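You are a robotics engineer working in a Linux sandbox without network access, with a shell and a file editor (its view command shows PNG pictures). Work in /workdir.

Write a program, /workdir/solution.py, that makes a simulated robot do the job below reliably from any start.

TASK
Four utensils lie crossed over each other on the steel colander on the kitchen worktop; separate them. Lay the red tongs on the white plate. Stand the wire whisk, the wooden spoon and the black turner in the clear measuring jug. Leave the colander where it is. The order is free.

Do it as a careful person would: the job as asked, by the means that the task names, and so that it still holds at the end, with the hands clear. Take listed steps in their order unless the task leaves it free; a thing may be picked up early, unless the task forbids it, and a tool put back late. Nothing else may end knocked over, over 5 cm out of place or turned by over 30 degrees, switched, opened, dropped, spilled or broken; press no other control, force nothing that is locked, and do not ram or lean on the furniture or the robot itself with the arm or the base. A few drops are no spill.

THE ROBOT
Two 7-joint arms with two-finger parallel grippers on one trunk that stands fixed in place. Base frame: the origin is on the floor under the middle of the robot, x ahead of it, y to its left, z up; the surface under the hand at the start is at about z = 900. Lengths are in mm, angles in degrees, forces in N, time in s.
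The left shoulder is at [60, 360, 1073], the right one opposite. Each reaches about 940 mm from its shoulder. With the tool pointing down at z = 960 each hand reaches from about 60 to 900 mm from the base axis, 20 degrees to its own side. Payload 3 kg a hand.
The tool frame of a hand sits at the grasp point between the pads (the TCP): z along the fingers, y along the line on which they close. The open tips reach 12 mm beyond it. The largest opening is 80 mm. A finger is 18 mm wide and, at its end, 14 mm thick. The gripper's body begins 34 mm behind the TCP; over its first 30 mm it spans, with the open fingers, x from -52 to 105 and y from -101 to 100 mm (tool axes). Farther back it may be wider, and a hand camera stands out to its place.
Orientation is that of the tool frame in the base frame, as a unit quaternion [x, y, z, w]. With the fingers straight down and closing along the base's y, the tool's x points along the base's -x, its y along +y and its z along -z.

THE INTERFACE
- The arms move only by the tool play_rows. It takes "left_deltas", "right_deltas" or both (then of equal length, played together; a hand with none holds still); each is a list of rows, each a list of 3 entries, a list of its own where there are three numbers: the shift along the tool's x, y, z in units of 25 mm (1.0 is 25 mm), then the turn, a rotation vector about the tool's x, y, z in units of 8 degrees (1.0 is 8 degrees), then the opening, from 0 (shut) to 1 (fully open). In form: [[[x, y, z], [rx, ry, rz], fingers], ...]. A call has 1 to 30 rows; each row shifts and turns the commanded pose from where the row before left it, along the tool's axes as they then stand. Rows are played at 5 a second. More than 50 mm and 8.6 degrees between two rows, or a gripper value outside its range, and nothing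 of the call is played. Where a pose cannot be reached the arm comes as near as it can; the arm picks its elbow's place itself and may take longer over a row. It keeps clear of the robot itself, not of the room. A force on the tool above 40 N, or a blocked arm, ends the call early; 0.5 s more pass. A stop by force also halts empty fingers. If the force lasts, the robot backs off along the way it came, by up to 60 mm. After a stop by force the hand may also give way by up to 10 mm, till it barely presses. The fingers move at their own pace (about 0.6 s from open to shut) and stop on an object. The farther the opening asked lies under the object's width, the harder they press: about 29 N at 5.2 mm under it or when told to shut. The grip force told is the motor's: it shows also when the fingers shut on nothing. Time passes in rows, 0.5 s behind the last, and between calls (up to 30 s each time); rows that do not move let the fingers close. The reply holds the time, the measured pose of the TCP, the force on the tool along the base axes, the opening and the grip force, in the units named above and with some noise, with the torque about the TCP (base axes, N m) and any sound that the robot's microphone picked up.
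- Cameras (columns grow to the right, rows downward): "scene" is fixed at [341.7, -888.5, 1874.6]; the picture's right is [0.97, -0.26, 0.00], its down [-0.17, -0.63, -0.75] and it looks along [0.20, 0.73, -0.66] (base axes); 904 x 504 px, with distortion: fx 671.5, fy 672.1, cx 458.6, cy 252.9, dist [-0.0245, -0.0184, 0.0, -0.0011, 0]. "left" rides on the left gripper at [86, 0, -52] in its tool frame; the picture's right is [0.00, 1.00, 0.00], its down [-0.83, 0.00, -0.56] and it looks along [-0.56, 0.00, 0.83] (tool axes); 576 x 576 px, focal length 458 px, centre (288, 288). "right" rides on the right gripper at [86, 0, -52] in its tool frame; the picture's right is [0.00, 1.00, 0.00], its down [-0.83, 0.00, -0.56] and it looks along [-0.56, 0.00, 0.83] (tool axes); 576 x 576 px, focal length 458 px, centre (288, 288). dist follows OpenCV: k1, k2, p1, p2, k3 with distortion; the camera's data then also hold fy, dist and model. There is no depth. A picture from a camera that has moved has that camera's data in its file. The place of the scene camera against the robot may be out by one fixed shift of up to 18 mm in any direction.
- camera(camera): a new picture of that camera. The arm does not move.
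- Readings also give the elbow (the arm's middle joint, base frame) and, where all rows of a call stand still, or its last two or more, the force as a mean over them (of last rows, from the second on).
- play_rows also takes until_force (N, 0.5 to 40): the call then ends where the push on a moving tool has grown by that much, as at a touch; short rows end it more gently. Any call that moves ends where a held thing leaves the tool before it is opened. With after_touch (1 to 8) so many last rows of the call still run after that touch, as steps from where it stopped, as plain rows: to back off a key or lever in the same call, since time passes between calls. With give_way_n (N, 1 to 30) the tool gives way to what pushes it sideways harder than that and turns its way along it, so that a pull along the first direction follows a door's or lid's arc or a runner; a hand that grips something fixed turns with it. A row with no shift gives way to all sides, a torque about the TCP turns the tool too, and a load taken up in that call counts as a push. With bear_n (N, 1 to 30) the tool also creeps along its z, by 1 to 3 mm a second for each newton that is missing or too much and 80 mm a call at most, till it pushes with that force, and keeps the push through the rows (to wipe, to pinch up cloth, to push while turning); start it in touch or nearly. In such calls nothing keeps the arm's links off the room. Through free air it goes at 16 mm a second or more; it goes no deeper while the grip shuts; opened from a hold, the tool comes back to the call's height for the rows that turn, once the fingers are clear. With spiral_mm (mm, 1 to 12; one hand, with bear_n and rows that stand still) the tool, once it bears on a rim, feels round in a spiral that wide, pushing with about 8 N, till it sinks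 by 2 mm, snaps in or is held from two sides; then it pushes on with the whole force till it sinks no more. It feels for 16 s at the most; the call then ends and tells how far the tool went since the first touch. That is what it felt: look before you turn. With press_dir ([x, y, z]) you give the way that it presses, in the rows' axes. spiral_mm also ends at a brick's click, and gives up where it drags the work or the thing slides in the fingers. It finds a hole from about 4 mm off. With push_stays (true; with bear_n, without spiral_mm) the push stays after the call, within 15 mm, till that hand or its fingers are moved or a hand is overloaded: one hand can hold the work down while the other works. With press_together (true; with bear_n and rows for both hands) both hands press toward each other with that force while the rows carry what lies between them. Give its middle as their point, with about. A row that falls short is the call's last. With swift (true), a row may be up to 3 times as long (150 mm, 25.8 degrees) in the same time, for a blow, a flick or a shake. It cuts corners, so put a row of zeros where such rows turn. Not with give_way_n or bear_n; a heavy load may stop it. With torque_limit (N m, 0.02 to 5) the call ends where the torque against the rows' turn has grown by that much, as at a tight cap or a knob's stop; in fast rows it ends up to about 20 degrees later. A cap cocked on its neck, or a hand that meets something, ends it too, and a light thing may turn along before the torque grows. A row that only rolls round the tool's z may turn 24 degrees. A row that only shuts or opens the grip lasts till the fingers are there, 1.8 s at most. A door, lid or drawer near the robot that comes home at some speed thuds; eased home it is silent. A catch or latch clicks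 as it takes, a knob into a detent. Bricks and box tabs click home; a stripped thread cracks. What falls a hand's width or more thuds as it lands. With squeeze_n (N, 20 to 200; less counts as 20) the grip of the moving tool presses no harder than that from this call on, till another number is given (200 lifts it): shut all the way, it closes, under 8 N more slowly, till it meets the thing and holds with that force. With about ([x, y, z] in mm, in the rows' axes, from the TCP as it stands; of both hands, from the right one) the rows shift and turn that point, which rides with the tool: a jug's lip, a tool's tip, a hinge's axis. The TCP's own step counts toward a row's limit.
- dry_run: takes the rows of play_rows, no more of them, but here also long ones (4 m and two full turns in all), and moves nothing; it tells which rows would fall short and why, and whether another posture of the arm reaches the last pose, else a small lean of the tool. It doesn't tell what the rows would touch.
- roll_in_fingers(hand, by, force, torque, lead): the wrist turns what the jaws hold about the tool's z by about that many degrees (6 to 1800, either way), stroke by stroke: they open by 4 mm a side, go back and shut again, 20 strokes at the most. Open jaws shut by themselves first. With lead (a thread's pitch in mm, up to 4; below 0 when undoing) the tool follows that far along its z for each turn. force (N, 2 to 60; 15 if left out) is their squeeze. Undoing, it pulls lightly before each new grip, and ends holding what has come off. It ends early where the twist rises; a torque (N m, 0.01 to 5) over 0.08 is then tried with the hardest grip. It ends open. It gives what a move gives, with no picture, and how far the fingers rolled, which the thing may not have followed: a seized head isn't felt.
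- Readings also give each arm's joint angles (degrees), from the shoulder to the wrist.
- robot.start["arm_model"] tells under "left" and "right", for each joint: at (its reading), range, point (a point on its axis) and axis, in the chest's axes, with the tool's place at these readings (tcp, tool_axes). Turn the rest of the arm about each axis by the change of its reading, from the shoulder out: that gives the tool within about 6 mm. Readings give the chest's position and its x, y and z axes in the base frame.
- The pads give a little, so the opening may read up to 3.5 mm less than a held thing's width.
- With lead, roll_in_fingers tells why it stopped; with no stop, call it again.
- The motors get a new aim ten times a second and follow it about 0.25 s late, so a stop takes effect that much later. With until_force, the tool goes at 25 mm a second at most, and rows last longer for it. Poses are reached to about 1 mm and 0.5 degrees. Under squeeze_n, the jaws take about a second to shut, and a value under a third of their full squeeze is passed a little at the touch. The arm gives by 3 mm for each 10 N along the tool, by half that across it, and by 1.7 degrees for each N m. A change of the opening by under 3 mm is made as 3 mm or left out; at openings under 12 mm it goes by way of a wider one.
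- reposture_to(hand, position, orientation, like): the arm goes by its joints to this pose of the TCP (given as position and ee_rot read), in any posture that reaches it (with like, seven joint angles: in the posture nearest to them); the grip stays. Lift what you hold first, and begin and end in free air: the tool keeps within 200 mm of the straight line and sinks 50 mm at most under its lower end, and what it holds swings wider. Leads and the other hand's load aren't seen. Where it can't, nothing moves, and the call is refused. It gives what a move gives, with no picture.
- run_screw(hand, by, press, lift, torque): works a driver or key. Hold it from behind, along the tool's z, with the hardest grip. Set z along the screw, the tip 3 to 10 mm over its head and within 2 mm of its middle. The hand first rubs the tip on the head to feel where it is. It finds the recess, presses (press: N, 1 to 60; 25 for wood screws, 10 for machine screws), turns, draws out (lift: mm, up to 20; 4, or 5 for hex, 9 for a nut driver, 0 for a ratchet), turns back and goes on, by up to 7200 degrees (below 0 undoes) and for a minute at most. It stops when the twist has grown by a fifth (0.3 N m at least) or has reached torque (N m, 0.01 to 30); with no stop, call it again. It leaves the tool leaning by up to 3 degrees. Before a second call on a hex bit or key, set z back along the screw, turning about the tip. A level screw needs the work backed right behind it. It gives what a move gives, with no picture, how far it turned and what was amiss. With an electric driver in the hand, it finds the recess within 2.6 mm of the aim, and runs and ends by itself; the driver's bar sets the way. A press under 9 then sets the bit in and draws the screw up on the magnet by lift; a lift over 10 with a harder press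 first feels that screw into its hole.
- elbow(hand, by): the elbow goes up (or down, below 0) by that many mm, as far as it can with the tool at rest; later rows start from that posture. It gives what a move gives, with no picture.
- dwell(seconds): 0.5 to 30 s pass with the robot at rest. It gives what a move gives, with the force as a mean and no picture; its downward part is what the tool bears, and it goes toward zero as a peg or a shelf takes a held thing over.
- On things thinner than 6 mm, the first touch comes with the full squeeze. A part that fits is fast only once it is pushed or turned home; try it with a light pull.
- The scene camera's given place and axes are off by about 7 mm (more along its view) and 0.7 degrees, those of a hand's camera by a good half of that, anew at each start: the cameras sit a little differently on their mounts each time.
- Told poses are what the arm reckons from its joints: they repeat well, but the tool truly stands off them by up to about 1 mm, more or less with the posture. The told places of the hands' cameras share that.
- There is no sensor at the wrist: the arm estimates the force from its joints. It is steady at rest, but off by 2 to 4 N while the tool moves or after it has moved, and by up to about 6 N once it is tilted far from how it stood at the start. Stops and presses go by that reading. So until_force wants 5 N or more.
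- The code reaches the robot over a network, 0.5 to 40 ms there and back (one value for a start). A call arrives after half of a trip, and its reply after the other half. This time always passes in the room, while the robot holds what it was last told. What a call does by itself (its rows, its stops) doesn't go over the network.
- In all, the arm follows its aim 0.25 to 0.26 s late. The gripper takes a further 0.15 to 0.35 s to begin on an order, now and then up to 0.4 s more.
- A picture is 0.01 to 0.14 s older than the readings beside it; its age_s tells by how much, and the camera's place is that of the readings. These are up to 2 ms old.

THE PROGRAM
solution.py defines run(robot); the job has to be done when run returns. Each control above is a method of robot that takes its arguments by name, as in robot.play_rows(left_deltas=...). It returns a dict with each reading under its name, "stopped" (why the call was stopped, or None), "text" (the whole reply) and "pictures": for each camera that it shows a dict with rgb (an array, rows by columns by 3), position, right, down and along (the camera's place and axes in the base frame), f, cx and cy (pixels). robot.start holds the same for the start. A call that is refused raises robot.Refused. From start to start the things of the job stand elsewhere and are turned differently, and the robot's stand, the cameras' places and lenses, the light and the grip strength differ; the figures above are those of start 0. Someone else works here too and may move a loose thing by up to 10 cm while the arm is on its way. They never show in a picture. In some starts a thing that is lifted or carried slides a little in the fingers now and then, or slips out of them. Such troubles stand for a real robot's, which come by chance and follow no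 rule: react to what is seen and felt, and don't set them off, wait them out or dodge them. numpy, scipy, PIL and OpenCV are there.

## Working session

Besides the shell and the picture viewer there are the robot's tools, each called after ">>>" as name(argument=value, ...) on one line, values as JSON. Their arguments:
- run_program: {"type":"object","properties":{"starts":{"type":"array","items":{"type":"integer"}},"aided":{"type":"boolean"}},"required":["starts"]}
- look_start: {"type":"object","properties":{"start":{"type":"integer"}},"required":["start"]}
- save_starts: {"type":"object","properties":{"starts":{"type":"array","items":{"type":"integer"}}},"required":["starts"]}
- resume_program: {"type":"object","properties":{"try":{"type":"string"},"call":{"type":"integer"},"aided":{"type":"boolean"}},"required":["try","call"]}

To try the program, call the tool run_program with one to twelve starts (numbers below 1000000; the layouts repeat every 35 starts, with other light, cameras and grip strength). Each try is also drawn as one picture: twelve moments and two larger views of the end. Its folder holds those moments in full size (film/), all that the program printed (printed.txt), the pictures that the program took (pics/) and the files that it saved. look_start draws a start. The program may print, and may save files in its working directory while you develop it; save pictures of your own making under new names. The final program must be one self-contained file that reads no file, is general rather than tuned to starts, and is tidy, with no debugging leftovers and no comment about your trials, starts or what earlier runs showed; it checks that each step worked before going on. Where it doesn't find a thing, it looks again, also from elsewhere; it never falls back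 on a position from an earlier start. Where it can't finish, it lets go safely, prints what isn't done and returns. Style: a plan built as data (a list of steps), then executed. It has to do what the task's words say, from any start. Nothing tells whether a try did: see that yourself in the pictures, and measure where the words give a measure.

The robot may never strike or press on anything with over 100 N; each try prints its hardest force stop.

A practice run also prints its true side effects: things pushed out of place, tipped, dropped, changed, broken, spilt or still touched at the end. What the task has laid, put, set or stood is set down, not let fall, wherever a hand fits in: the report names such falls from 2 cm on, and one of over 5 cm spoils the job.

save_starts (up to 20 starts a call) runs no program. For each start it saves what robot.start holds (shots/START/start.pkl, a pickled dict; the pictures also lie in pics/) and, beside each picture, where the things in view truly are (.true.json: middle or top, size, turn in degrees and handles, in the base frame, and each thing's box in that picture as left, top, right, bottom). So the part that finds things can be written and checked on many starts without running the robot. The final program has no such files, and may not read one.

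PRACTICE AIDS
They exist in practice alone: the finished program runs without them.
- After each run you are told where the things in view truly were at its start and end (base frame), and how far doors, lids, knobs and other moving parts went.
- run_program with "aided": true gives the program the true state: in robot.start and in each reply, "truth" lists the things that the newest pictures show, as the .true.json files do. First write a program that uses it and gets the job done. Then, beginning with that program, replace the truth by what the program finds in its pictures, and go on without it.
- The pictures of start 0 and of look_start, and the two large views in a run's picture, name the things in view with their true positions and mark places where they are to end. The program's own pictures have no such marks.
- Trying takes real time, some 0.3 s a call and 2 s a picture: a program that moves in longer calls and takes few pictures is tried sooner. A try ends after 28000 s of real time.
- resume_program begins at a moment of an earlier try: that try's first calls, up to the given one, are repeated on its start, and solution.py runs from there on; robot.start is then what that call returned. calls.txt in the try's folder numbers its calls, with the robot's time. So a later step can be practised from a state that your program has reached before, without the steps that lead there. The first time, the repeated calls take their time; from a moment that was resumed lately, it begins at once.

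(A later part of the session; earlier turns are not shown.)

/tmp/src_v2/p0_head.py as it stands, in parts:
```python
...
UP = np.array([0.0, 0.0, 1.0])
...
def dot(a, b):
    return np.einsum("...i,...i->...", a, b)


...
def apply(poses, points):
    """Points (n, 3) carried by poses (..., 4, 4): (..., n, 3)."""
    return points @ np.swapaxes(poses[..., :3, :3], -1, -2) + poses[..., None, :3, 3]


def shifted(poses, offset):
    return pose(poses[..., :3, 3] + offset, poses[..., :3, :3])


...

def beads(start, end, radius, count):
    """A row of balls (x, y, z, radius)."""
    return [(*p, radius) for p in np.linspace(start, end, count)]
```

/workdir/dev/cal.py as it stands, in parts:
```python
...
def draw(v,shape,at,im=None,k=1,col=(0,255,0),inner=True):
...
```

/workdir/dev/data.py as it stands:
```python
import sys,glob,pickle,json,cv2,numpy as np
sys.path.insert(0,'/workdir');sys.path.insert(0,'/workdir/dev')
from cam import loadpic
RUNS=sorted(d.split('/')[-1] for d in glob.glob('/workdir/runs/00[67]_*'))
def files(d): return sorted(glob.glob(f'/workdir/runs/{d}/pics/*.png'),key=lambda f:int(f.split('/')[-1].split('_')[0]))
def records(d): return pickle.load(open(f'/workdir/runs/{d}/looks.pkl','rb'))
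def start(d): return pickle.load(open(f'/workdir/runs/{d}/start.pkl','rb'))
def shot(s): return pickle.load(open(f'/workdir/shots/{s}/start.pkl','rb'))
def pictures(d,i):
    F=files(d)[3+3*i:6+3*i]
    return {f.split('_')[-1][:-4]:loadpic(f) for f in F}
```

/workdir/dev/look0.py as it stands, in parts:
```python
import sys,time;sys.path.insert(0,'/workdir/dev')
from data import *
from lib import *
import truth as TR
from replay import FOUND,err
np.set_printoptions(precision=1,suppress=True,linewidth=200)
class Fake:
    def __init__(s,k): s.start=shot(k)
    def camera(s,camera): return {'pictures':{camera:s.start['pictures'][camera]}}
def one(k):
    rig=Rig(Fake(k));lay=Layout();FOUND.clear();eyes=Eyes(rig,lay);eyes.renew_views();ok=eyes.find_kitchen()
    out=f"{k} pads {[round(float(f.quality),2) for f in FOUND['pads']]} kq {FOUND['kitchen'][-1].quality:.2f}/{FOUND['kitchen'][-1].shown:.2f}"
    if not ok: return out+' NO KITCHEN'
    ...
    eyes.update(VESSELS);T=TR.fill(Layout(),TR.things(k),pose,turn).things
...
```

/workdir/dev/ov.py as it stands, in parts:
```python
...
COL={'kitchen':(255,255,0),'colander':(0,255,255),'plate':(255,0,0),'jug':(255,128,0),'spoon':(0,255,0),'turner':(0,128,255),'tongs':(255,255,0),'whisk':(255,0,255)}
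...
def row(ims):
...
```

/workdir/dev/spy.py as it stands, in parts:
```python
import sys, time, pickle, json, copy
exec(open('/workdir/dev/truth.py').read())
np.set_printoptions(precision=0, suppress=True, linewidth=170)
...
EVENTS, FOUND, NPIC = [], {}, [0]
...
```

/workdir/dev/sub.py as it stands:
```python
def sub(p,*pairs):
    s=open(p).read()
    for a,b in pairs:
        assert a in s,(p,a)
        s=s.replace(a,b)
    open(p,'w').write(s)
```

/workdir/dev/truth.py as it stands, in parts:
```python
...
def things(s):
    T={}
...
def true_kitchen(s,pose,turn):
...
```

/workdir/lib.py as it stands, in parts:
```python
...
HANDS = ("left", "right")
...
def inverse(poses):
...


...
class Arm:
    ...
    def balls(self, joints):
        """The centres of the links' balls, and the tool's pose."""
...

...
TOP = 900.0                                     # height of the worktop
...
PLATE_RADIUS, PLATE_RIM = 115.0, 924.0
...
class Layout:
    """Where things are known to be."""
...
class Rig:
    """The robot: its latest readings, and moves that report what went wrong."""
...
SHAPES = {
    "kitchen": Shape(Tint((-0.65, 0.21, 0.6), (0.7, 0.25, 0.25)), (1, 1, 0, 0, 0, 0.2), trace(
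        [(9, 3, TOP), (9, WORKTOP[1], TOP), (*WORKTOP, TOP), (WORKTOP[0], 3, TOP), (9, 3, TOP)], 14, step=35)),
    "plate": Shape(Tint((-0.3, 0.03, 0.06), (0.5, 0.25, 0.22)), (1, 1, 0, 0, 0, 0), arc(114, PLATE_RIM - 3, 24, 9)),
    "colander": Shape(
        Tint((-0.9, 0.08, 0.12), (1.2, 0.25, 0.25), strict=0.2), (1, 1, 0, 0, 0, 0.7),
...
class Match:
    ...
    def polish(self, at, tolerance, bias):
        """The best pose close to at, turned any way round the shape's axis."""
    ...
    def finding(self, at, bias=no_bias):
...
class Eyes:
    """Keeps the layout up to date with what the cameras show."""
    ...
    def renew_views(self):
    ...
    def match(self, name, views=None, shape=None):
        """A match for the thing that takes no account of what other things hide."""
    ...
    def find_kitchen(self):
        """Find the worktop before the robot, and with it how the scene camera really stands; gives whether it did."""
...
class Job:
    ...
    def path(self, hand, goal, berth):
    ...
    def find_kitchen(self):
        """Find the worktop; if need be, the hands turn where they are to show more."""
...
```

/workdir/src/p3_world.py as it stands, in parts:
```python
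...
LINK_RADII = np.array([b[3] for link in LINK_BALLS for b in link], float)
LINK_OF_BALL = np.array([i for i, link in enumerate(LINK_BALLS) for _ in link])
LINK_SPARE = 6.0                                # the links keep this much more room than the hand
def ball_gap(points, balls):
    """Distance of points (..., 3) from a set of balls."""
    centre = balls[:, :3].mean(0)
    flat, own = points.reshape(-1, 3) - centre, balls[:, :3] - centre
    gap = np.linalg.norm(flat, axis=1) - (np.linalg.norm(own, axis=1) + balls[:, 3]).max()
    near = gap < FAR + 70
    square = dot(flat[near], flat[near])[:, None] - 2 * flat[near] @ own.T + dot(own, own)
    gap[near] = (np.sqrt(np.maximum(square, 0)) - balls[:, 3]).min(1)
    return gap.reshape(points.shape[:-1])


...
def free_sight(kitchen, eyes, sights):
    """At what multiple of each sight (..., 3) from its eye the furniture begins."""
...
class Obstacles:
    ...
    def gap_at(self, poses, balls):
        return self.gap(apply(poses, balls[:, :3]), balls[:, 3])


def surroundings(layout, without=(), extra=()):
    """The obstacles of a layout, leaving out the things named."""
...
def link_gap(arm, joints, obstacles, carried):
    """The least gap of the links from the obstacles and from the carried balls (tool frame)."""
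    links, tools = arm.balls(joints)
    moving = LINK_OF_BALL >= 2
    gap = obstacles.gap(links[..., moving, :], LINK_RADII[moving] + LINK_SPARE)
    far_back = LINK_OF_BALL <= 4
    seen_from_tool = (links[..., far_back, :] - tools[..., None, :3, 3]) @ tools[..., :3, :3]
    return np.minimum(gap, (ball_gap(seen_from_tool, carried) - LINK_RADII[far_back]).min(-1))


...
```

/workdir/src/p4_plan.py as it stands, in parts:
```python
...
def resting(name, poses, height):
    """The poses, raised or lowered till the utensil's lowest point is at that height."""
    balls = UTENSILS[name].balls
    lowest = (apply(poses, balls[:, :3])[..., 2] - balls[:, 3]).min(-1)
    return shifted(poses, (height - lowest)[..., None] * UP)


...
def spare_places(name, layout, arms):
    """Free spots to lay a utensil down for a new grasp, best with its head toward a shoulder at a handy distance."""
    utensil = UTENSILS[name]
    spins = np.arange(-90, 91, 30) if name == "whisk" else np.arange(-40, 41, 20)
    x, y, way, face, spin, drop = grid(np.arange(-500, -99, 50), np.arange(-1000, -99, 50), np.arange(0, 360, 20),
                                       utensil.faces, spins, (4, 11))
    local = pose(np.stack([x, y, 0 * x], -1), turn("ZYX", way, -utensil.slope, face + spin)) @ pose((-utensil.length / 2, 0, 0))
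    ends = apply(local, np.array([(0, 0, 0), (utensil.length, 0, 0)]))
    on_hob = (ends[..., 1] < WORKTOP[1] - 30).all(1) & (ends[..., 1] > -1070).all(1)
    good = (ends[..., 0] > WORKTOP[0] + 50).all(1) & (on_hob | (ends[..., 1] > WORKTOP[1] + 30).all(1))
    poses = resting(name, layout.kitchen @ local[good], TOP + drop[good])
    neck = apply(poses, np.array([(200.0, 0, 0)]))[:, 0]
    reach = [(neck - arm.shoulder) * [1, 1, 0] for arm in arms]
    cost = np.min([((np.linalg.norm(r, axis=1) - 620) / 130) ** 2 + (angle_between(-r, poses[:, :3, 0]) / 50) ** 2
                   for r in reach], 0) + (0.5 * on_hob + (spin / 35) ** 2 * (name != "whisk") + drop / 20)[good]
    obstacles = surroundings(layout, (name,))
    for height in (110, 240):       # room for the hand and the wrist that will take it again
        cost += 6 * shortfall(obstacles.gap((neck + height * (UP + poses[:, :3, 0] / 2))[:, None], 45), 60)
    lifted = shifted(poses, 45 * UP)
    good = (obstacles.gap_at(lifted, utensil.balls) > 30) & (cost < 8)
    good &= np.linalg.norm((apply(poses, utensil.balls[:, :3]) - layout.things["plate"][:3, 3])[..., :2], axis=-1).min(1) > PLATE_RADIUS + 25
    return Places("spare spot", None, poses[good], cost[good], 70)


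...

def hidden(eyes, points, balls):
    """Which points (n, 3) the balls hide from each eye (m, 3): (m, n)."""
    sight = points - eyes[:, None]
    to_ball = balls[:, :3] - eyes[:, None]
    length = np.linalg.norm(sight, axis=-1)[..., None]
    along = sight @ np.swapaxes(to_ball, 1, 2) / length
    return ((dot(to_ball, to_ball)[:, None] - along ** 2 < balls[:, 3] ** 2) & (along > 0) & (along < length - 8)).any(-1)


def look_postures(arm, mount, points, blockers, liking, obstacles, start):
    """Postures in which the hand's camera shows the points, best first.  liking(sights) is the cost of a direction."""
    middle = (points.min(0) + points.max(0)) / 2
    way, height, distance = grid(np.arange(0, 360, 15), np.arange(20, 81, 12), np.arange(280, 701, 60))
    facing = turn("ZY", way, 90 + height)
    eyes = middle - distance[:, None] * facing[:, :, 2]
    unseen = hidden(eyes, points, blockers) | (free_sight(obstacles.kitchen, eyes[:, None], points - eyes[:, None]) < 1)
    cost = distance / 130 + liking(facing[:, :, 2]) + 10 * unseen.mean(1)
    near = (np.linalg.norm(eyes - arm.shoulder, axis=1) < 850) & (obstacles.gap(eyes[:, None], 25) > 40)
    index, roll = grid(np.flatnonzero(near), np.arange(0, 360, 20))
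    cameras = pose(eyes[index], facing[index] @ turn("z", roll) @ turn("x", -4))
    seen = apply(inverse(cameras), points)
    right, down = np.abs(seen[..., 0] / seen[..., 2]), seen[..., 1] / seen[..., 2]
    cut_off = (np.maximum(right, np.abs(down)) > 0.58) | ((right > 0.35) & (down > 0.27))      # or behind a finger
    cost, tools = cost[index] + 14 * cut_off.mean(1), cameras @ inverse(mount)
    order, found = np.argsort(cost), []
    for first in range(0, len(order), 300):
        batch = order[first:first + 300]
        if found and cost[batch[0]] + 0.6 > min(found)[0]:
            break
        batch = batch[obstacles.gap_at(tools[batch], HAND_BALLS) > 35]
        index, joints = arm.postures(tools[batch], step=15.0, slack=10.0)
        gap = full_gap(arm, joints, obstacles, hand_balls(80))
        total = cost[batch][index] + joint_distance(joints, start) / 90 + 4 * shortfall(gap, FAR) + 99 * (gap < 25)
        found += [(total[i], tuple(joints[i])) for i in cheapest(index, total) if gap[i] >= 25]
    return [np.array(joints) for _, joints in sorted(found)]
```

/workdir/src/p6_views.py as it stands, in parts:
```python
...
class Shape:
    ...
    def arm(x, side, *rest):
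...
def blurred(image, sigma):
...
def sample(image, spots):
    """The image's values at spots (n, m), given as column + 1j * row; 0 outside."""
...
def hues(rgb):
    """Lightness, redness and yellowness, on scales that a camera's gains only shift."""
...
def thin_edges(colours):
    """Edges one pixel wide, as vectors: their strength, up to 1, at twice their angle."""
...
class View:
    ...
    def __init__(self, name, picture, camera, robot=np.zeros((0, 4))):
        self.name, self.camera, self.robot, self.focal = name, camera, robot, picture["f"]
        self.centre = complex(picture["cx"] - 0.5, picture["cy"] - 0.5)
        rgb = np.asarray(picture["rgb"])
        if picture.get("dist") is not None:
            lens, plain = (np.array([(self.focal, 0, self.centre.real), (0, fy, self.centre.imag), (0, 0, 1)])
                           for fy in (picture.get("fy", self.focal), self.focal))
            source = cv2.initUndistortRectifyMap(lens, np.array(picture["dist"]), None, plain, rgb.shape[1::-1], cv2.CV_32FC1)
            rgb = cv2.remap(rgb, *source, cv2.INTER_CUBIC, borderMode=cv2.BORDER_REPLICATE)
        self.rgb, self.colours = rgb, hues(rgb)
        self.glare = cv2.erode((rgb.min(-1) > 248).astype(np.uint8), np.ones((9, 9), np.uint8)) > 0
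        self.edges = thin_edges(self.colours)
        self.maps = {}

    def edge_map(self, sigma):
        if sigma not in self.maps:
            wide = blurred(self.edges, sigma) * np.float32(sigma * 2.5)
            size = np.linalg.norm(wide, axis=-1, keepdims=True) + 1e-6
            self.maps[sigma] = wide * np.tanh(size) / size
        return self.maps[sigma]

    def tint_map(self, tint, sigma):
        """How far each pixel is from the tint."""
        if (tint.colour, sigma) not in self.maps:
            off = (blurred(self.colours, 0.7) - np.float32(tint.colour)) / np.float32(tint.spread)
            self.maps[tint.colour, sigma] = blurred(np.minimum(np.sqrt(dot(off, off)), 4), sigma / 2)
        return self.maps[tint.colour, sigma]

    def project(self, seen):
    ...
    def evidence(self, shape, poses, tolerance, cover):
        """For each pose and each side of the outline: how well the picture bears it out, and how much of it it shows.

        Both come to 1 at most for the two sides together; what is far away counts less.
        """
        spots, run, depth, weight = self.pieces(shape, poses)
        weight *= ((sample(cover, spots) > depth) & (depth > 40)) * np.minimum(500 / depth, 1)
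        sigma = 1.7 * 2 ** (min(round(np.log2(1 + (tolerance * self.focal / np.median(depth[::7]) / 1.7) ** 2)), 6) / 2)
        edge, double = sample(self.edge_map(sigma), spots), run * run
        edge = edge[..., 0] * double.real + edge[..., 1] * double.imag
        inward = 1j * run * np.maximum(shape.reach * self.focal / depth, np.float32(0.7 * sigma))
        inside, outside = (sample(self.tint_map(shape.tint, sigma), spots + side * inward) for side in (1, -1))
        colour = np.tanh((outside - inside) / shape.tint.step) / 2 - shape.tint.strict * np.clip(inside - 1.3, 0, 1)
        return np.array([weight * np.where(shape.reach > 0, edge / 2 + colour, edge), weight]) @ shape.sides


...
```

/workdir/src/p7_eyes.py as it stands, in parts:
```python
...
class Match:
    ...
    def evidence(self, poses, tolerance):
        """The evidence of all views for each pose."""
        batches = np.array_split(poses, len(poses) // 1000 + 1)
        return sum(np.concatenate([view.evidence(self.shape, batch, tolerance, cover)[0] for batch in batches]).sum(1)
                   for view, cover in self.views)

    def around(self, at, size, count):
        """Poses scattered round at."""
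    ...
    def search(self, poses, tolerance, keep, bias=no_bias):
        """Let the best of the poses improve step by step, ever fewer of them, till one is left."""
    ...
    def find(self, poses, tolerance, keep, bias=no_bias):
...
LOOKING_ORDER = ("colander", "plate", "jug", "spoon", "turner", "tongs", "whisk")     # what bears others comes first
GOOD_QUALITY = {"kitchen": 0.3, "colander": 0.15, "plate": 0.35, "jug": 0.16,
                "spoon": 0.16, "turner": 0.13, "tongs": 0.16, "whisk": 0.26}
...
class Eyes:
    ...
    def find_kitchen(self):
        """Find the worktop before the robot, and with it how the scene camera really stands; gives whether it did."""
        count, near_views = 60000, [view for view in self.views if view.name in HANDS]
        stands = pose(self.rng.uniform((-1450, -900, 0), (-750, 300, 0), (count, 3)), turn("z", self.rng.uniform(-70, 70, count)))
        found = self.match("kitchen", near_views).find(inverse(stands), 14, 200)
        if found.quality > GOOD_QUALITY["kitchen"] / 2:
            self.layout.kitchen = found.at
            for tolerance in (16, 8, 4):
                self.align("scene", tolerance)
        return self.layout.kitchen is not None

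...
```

```bash
cd /workdir && cat > /tmp/e3.py <<'EOF'
import sys; sys.path.insert(0,'/workdir/dev')
from sub import sub
sub('src/p0_head.py',
('''def beads(''','''def in_batches(function, rows, size):
    """function(rows), worked out for so many rows at a time to spare memory."""
    return np.concatenate([function(rows[first:first + size]) for first in range(0, max(len(rows), 1), size)])


def beads('''))
sub('src/p3_world.py',
('''    centre = balls[:, :3].mean(0)
    flat, own = points.reshape(-1, 3) - centre, balls[:, :3] - centre
''','''    def exact(some):
        square = dot(some, some)[:, None] - 2 * some @ own.T + dot(own, own)
        return (np.sqrt(np.maximum(square, 0)) - balls[:, 3]).min(1)

    centre = balls[:, :3].mean(0)
    flat, own = points.reshape(-1, 3) - centre, balls[:, :3] - centre
'''),
('''    square = dot(flat[near], flat[near])[:, None] - 2 * flat[near] @ own.T + dot(own, own)
    gap[near] = (np.sqrt(np.maximum(square, 0)) - balls[:, 3]).min(1)
''','''    gap[near] = in_batches(exact, flat[near], 1000)
'''),
('''        return self.gap(apply(poses, balls[:, :3]), balls[:, 3])
''','''        gap = in_batches(lambda some: self.gap(apply(some, balls[:, :3]), balls[:, 3]), poses.reshape(-1, 4, 4), 400)
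        return gap.reshape(poses.shape[:-2])
'''),
('''    links, tools = arm.balls(joints)
    moving = LINK_OF_BALL >= 2
    gap = obstacles.gap(links[..., moving, :], LINK_RADII[moving] + LINK_SPARE)
    far_back = LINK_OF_BALL <= 4
    seen_from_tool = (links[..., far_back, :] - tools[..., None, :3, 3]) @ tools[..., :3, :3]
    return np.minimum(gap, (ball_gap(seen_from_tool, carried) - LINK_RADII[far_back]).min(-1))
''','''    def least(some):
        links, tools = arm.balls(some)
        moving, far_back = LINK_OF_BALL >= 2, LINK_OF_BALL <= 4
        seen_from_tool = (links[:, far_back] - tools[:, None, :3, 3]) @ tools[:, :3, :3]
        return np.minimum(obstacles.gap(links[:, moving], LINK_RADII[moving] + LINK_SPARE),
                          (ball_gap(seen_from_tool, carried) - LINK_RADII[far_back]).min(-1))
    return in_batches(least, np.reshape(joints, (-1, 7)), 1000).reshape(np.shape(joints)[:-1])
'''))
sub('src/p4_plan.py',
('''    lowest = (apply(poses, balls[:, :3])[..., 2] - balls[:, 3]).min(-1)
    return shifted(poses, (height - lowest)[..., None] * UP)
''','''    lowest = poses[..., 2, 3] + (poses[..., 2, :3] @ balls[:, :3].T - balls[:, 3]).min(-1)
    return shifted(poses, (height - lowest)[..., None] * UP)
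'''),
('''    lifted = shifted(poses, 45 * UP)
    good = (obstacles.gap_at(lifted, utensil.balls) > 30) & (cost < 8)
    good &= np.linalg.norm((apply(poses, utensil.balls[:, :3]) - layout.things["plate"][:3, 3])[..., :2], axis=-1).min(1) > PLATE_RADIUS + 25
''','''    poses, cost = poses[cost < 8], cost[cost < 8]
    over_plate = np.array([(*layout.things["plate"][:2, 3], TOP + 55, PLATE_RADIUS - 10)])
    good = surroundings(layout, (name,), [over_plate]).gap_at(shifted(poses, 45 * UP), utensil.balls) > 30
'''),
('''    unseen = hidden(eyes, points, blockers) | (free_sight(obstacles.kitchen, eyes[:, None], points - eyes[:, None]) < 1)
''','''    unseen = in_batches(lambda some: hidden(some, points, blockers, obstacles.kitchen), eyes, 100)
'''),
('''def hidden(eyes, points, balls):
    """Which points (n, 3) the balls hide from each eye (m, 3): (m, n)."""''','''def hidden(eyes, points, balls, kitchen):
    """Which points (n, 3) the balls and the furniture hide from each eye (m, 3): (m, n)."""'''),
('''    return ((dot(to_ball, to_ball)[:, None] - along ** 2 < balls[:, 3] ** 2) & (along > 0) & (along < length - 8)).any(-1)
''','''    behind = (dot(to_ball, to_ball)[:, None] - along ** 2 < balls[:, 3] ** 2) & (along > 0) & (along < length - 8)
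    return behind.any(-1) | (free_sight(kitchen, eyes[:, None], sight) < 1)
'''))
sub('src/p6_views.py',
('''        if sigma not in self.maps:
            wide = blurred(self.edges, sigma) * np.float32(sigma * 2.5)
            size = np.linalg.norm(wide, axis=-1, keepdims=True) + 1e-6
            self.maps[sigma] = wide * np.tanh(size) / size
        return self.maps[sigma]

    def tint_map(self, tint, sigma):
        """How far each pixel is from the tint."""
        if (tint.colour, sigma) not in self.maps:
            off = (blurred(self.colours, 0.7) - np.float32(tint.colour)) / np.float32(tint.spread)
            self.maps[tint.colour, sigma] = blurred(np.minimum(np.sqrt(dot(off, off)), 4), sigma / 2)
        return self.maps[tint.colour, sigma]
''','''        if sigma not in self.maps:
            wide = blurred(self.edges, sigma) * np.float32(sigma * 2.5)
            size = np.linalg.norm(wide, axis=-1, keepdims=True) + 1e-6
            self.maps[sigma] = (1000 * wide * np.tanh(size) / size).astype(np.int16)
        return sample(self.maps[sigma], spots) / np.float32(1000)

    def distance_at(self, spots, tint, sigma):
        """How far the colour at the spots is from the tint."""
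        if (tint.colour, sigma) not in self.maps:
            off = (self.colours - np.float32(tint.colour)) / np.float32(tint.spread)
            self.maps[tint.colour, sigma] = cv2.convertScaleAbs(blurred(np.minimum(np.sqrt(dot(off, off)), 4), sigma / 2) * 60)
        return sample(self.maps[tint.colour, sigma], spots) / np.float32(60)
'''),
('''    def edge_map(self, sigma):
''','''    def edges_at(self, spots, sigma):
        """The edges within about sigma pixels of the spots."""
'''),
('''        self.rgb, self.colours = rgb, hues(rgb)
''','''        self.rgb, self.colours, self.edges = rgb, blurred(hues(rgb), 0.7), thin_edges(hues(rgb))
'''),
('''        self.edges = thin_edges(self.colours)
''',''),
('''sample(self.edge_map(sigma), spots), run * run''','''self.edges_at(spots, sigma), run * run'''),
('''(sample(self.tint_map(shape.tint, sigma), spots + side * inward) for''','''(self.distance_at(spots + side * inward, shape.tint, sigma) for'''))
sub('src/p7_eyes.py',
('''        batches = np.array_split(poses, len(poses) // 1000 + 1)
        return sum(np.concatenate([view.evidence(self.shape, batch, tolerance, cover)[0] for batch in batches]).sum(1)
                   for view, cover in self.views)
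''','''        return in_batches(lambda some: sum(view.evidence(self.shape, some, tolerance, cover)[0].sum(1)
                                           for view, cover in self.views), poses, 1200)
'''))
EOF
python3 /tmp/e3.py && python3 build.py dev/spy.py && export OMP_NUM_THREADS=1 OPENBLAS_NUM_THREADS=1; time python3 /tmp/mem.py
```

```text
start [10, 10]
import [90, 90]
data [95, 95]
eyes [126, 145]
views [175, 185]
kitchen [184, 184]
vessels [206, 206]
lookpost [206, 206]
views [257, 257]
update [355, 355]
adjust [368, 379]
goal tongs [368, 368]
transfers [371, 371]
goal whisk [384, 428]
transfers [384, 384]
spare [392, 392]
spare [396, 427]
real	1m17.495s
user	1m14.161s
sys	0m1.090s
```

```bash
cd /workdir && cat > dev/ov0.py <<'EOF'
import sys;sys.path.insert(0,'/workdir/dev')
from look0 import *
from ov import draw,row,COL
rows=[]
for k in map(int,sys.argv[1:]):
    rig=Rig(Fake(k));lay=Layout();eyes=Eyes(rig,lay);eyes.renew_views();eyes.find_kitchen();ims=[]
    for v in eyes.views:
        s=380/v.rgb.shape[0];im=cv2.resize(v.rgb[...,::-1],None,fx=s,fy=s,interpolation=cv2.INTER_AREA)
        draw(v,SHAPES['kitchen'],TR.true_kitchen(k,pose,turn),im,s,(255,0,255),False)
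        if lay.kitchen is not None: draw(v,SHAPES['kitchen'],lay.kitchen,im,s,(0,255,0),False)
        ims.append(im)
    m=eyes.match('kitchen',eyes.views[:2]);print(k,[(round(f.score,2),round(f.quality,2)) for f in (m.finding(lay.kitchen),m.finding(m.polish(TR.true_kitchen(k,pose,turn),5,no_bias)))])
    rows.append(row(ims))
cv2.imwrite('/workdir/v/ov.png',np.vstack(rows))
EOF
export OMP_NUM_THREADS=1 OPENBLAS_NUM_THREADS=1; python3 dev/ov0.py 33 1
```

```text
33 [(np.float64(0.26), np.float32(0.2)), (np.float64(0.26), np.float32(0.2))]
1 [(np.float64(0.36), np.float32(0.16)), (np.float64(0.33), np.float32(0.17))]
```

View /workdir/v/ov.png

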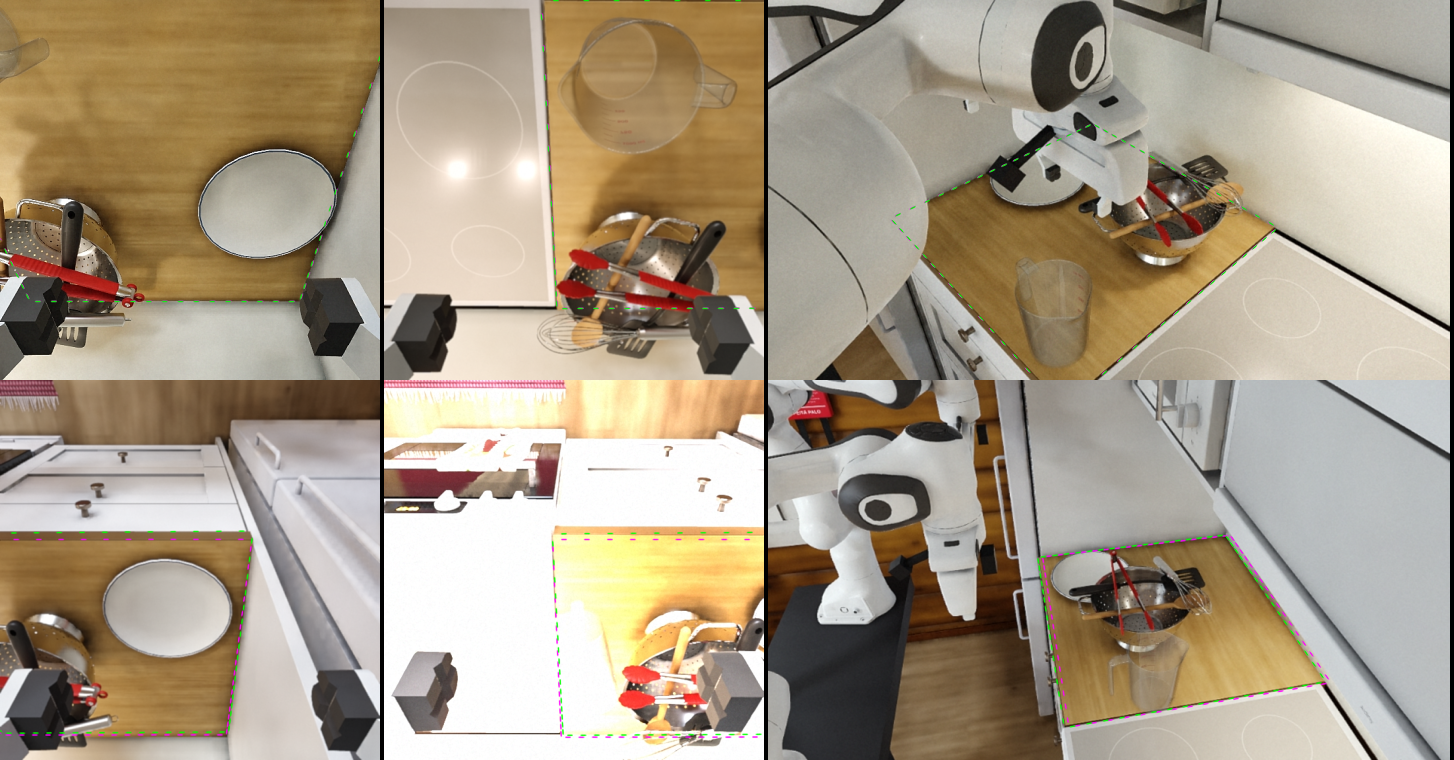

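```bash
cd /workdir && cat > /tmp/e4.py <<'EOF'
import sys; sys.path.insert(0,'/workdir/dev')
from sub import sub
sub('src/p7_eyes.py',
('''        count, near_views = 60000, [view for view in self.views if view.name in HANDS]
''','''        count, near = 60000, self.match("kitchen", [view for view in self.views if view.name in HANDS])
'''),
('''        found = self.match("kitchen", near_views).find(inverse(stands), 14, 200)
        if found.quality > GOOD_QUALITY["kitchen"] / 2:
''','''        rough = self.match("kitchen").search(inverse(stands), 24, 300)
        found = near.find(near.around(rough, 14, 4000), 8, 60)
        if found.score > GOOD_QUALITY["kitchen"]:
'''),
('''{"kitchen": 0.3,''','''{"kitchen": 0.15,'''))
EOF
python3 /tmp/e4.py && python3 build.py dev/spy.py && cat > /tmp/k.py <<'EOF'
import sys;sys.path.insert(0,'/workdir/dev')
from look0 import *
def one(k):
    cv2.setNumThreads(1)
    rig=Rig(Fake(k));lay=Layout();eyes=Eyes(rig,lay);eyes.renew_views();out=[];eyes.align=lambda *a:None
    for seed in range(4):
        eyes.rng=np.random.default_rng(seed);lay.kitchen=None;eyes.find_kitchen();f=FOUND['kitchen'][-1]
        d=inverse(TR.true_kitchen(k,pose,turn))@f.at;out.append((round(float(np.linalg.norm(d[:2,3]))),round(f.score*100)))
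    return k,[o[0] for o in out],min(o[1] for o in out)
from multiprocessing import Pool
with Pool(2) as p: print(*p.map(one,range(37),1))
EOF
export OMP_NUM_THREADS=1 OPENBLAS_NUM_THREADS=1; time python3 /tmp/k.py
```

```text
(0, [3, 3, 3, 3], 47) (1, [14, 16, 16, 15], 33) (2, [2, 2, 2, 2], 61) (3, [4, 4, 4, 4], 59) (4, [3, 3, 3, 3], 63) (5, [5, 5, 5, 5], 66) (6, [4, 4, 4, 4], 56) (7, [15, 15, 15, 15], 73) (8, [7, 6, 7, 6], 65) (9, [3, 3, 3, 3], 68) (10, [4, 4, 4, 4], 67) (11, [2, 2, 2, 2], 62) (12, [3, 3, 3, 3], 45) (13, [1, 1, 1, 1], 66) (14, [8, 8, 8, 8], 76) (15, [2, 2, 2, 2], 68) (16, [3, 3, 3, 3], 72) (17, [3, 3, 3, 3], 66) (18, [2, 2, 2, 2], 41) (19, [6, 6, 6, 6], 65) (20, [5, 5, 5, 5], 69) (21, [4, 5, 5, 4], 46) (22, [8, 8, 8, 8], 59) (23, [3, 3, 3, 3], 71) (24, [4, 4, 4, 4], 60) (25, [3, 3, 3, 3], 65) (26, [4, 4, 4, 4], 66) (27, [2, 2, 2, 2], 68) (28, [3, 3, 3, 3], 53) (29, [12, 12, 12, 12], 47) (30, [1, 1, 1, 1], 65) (31, [3, 3, 3, 3], 74) (32, [4, 5, 4, 4], 76) (33, [1, 2, 2, 2], 26) (34, [14, 14, 14, 14], 63) (35, [2, 2, 2, 2], 62) (36, [8, 8, 8, 8], 66)
real	2m57.449s
user	5m46.759s
sys	0m0.581s
```

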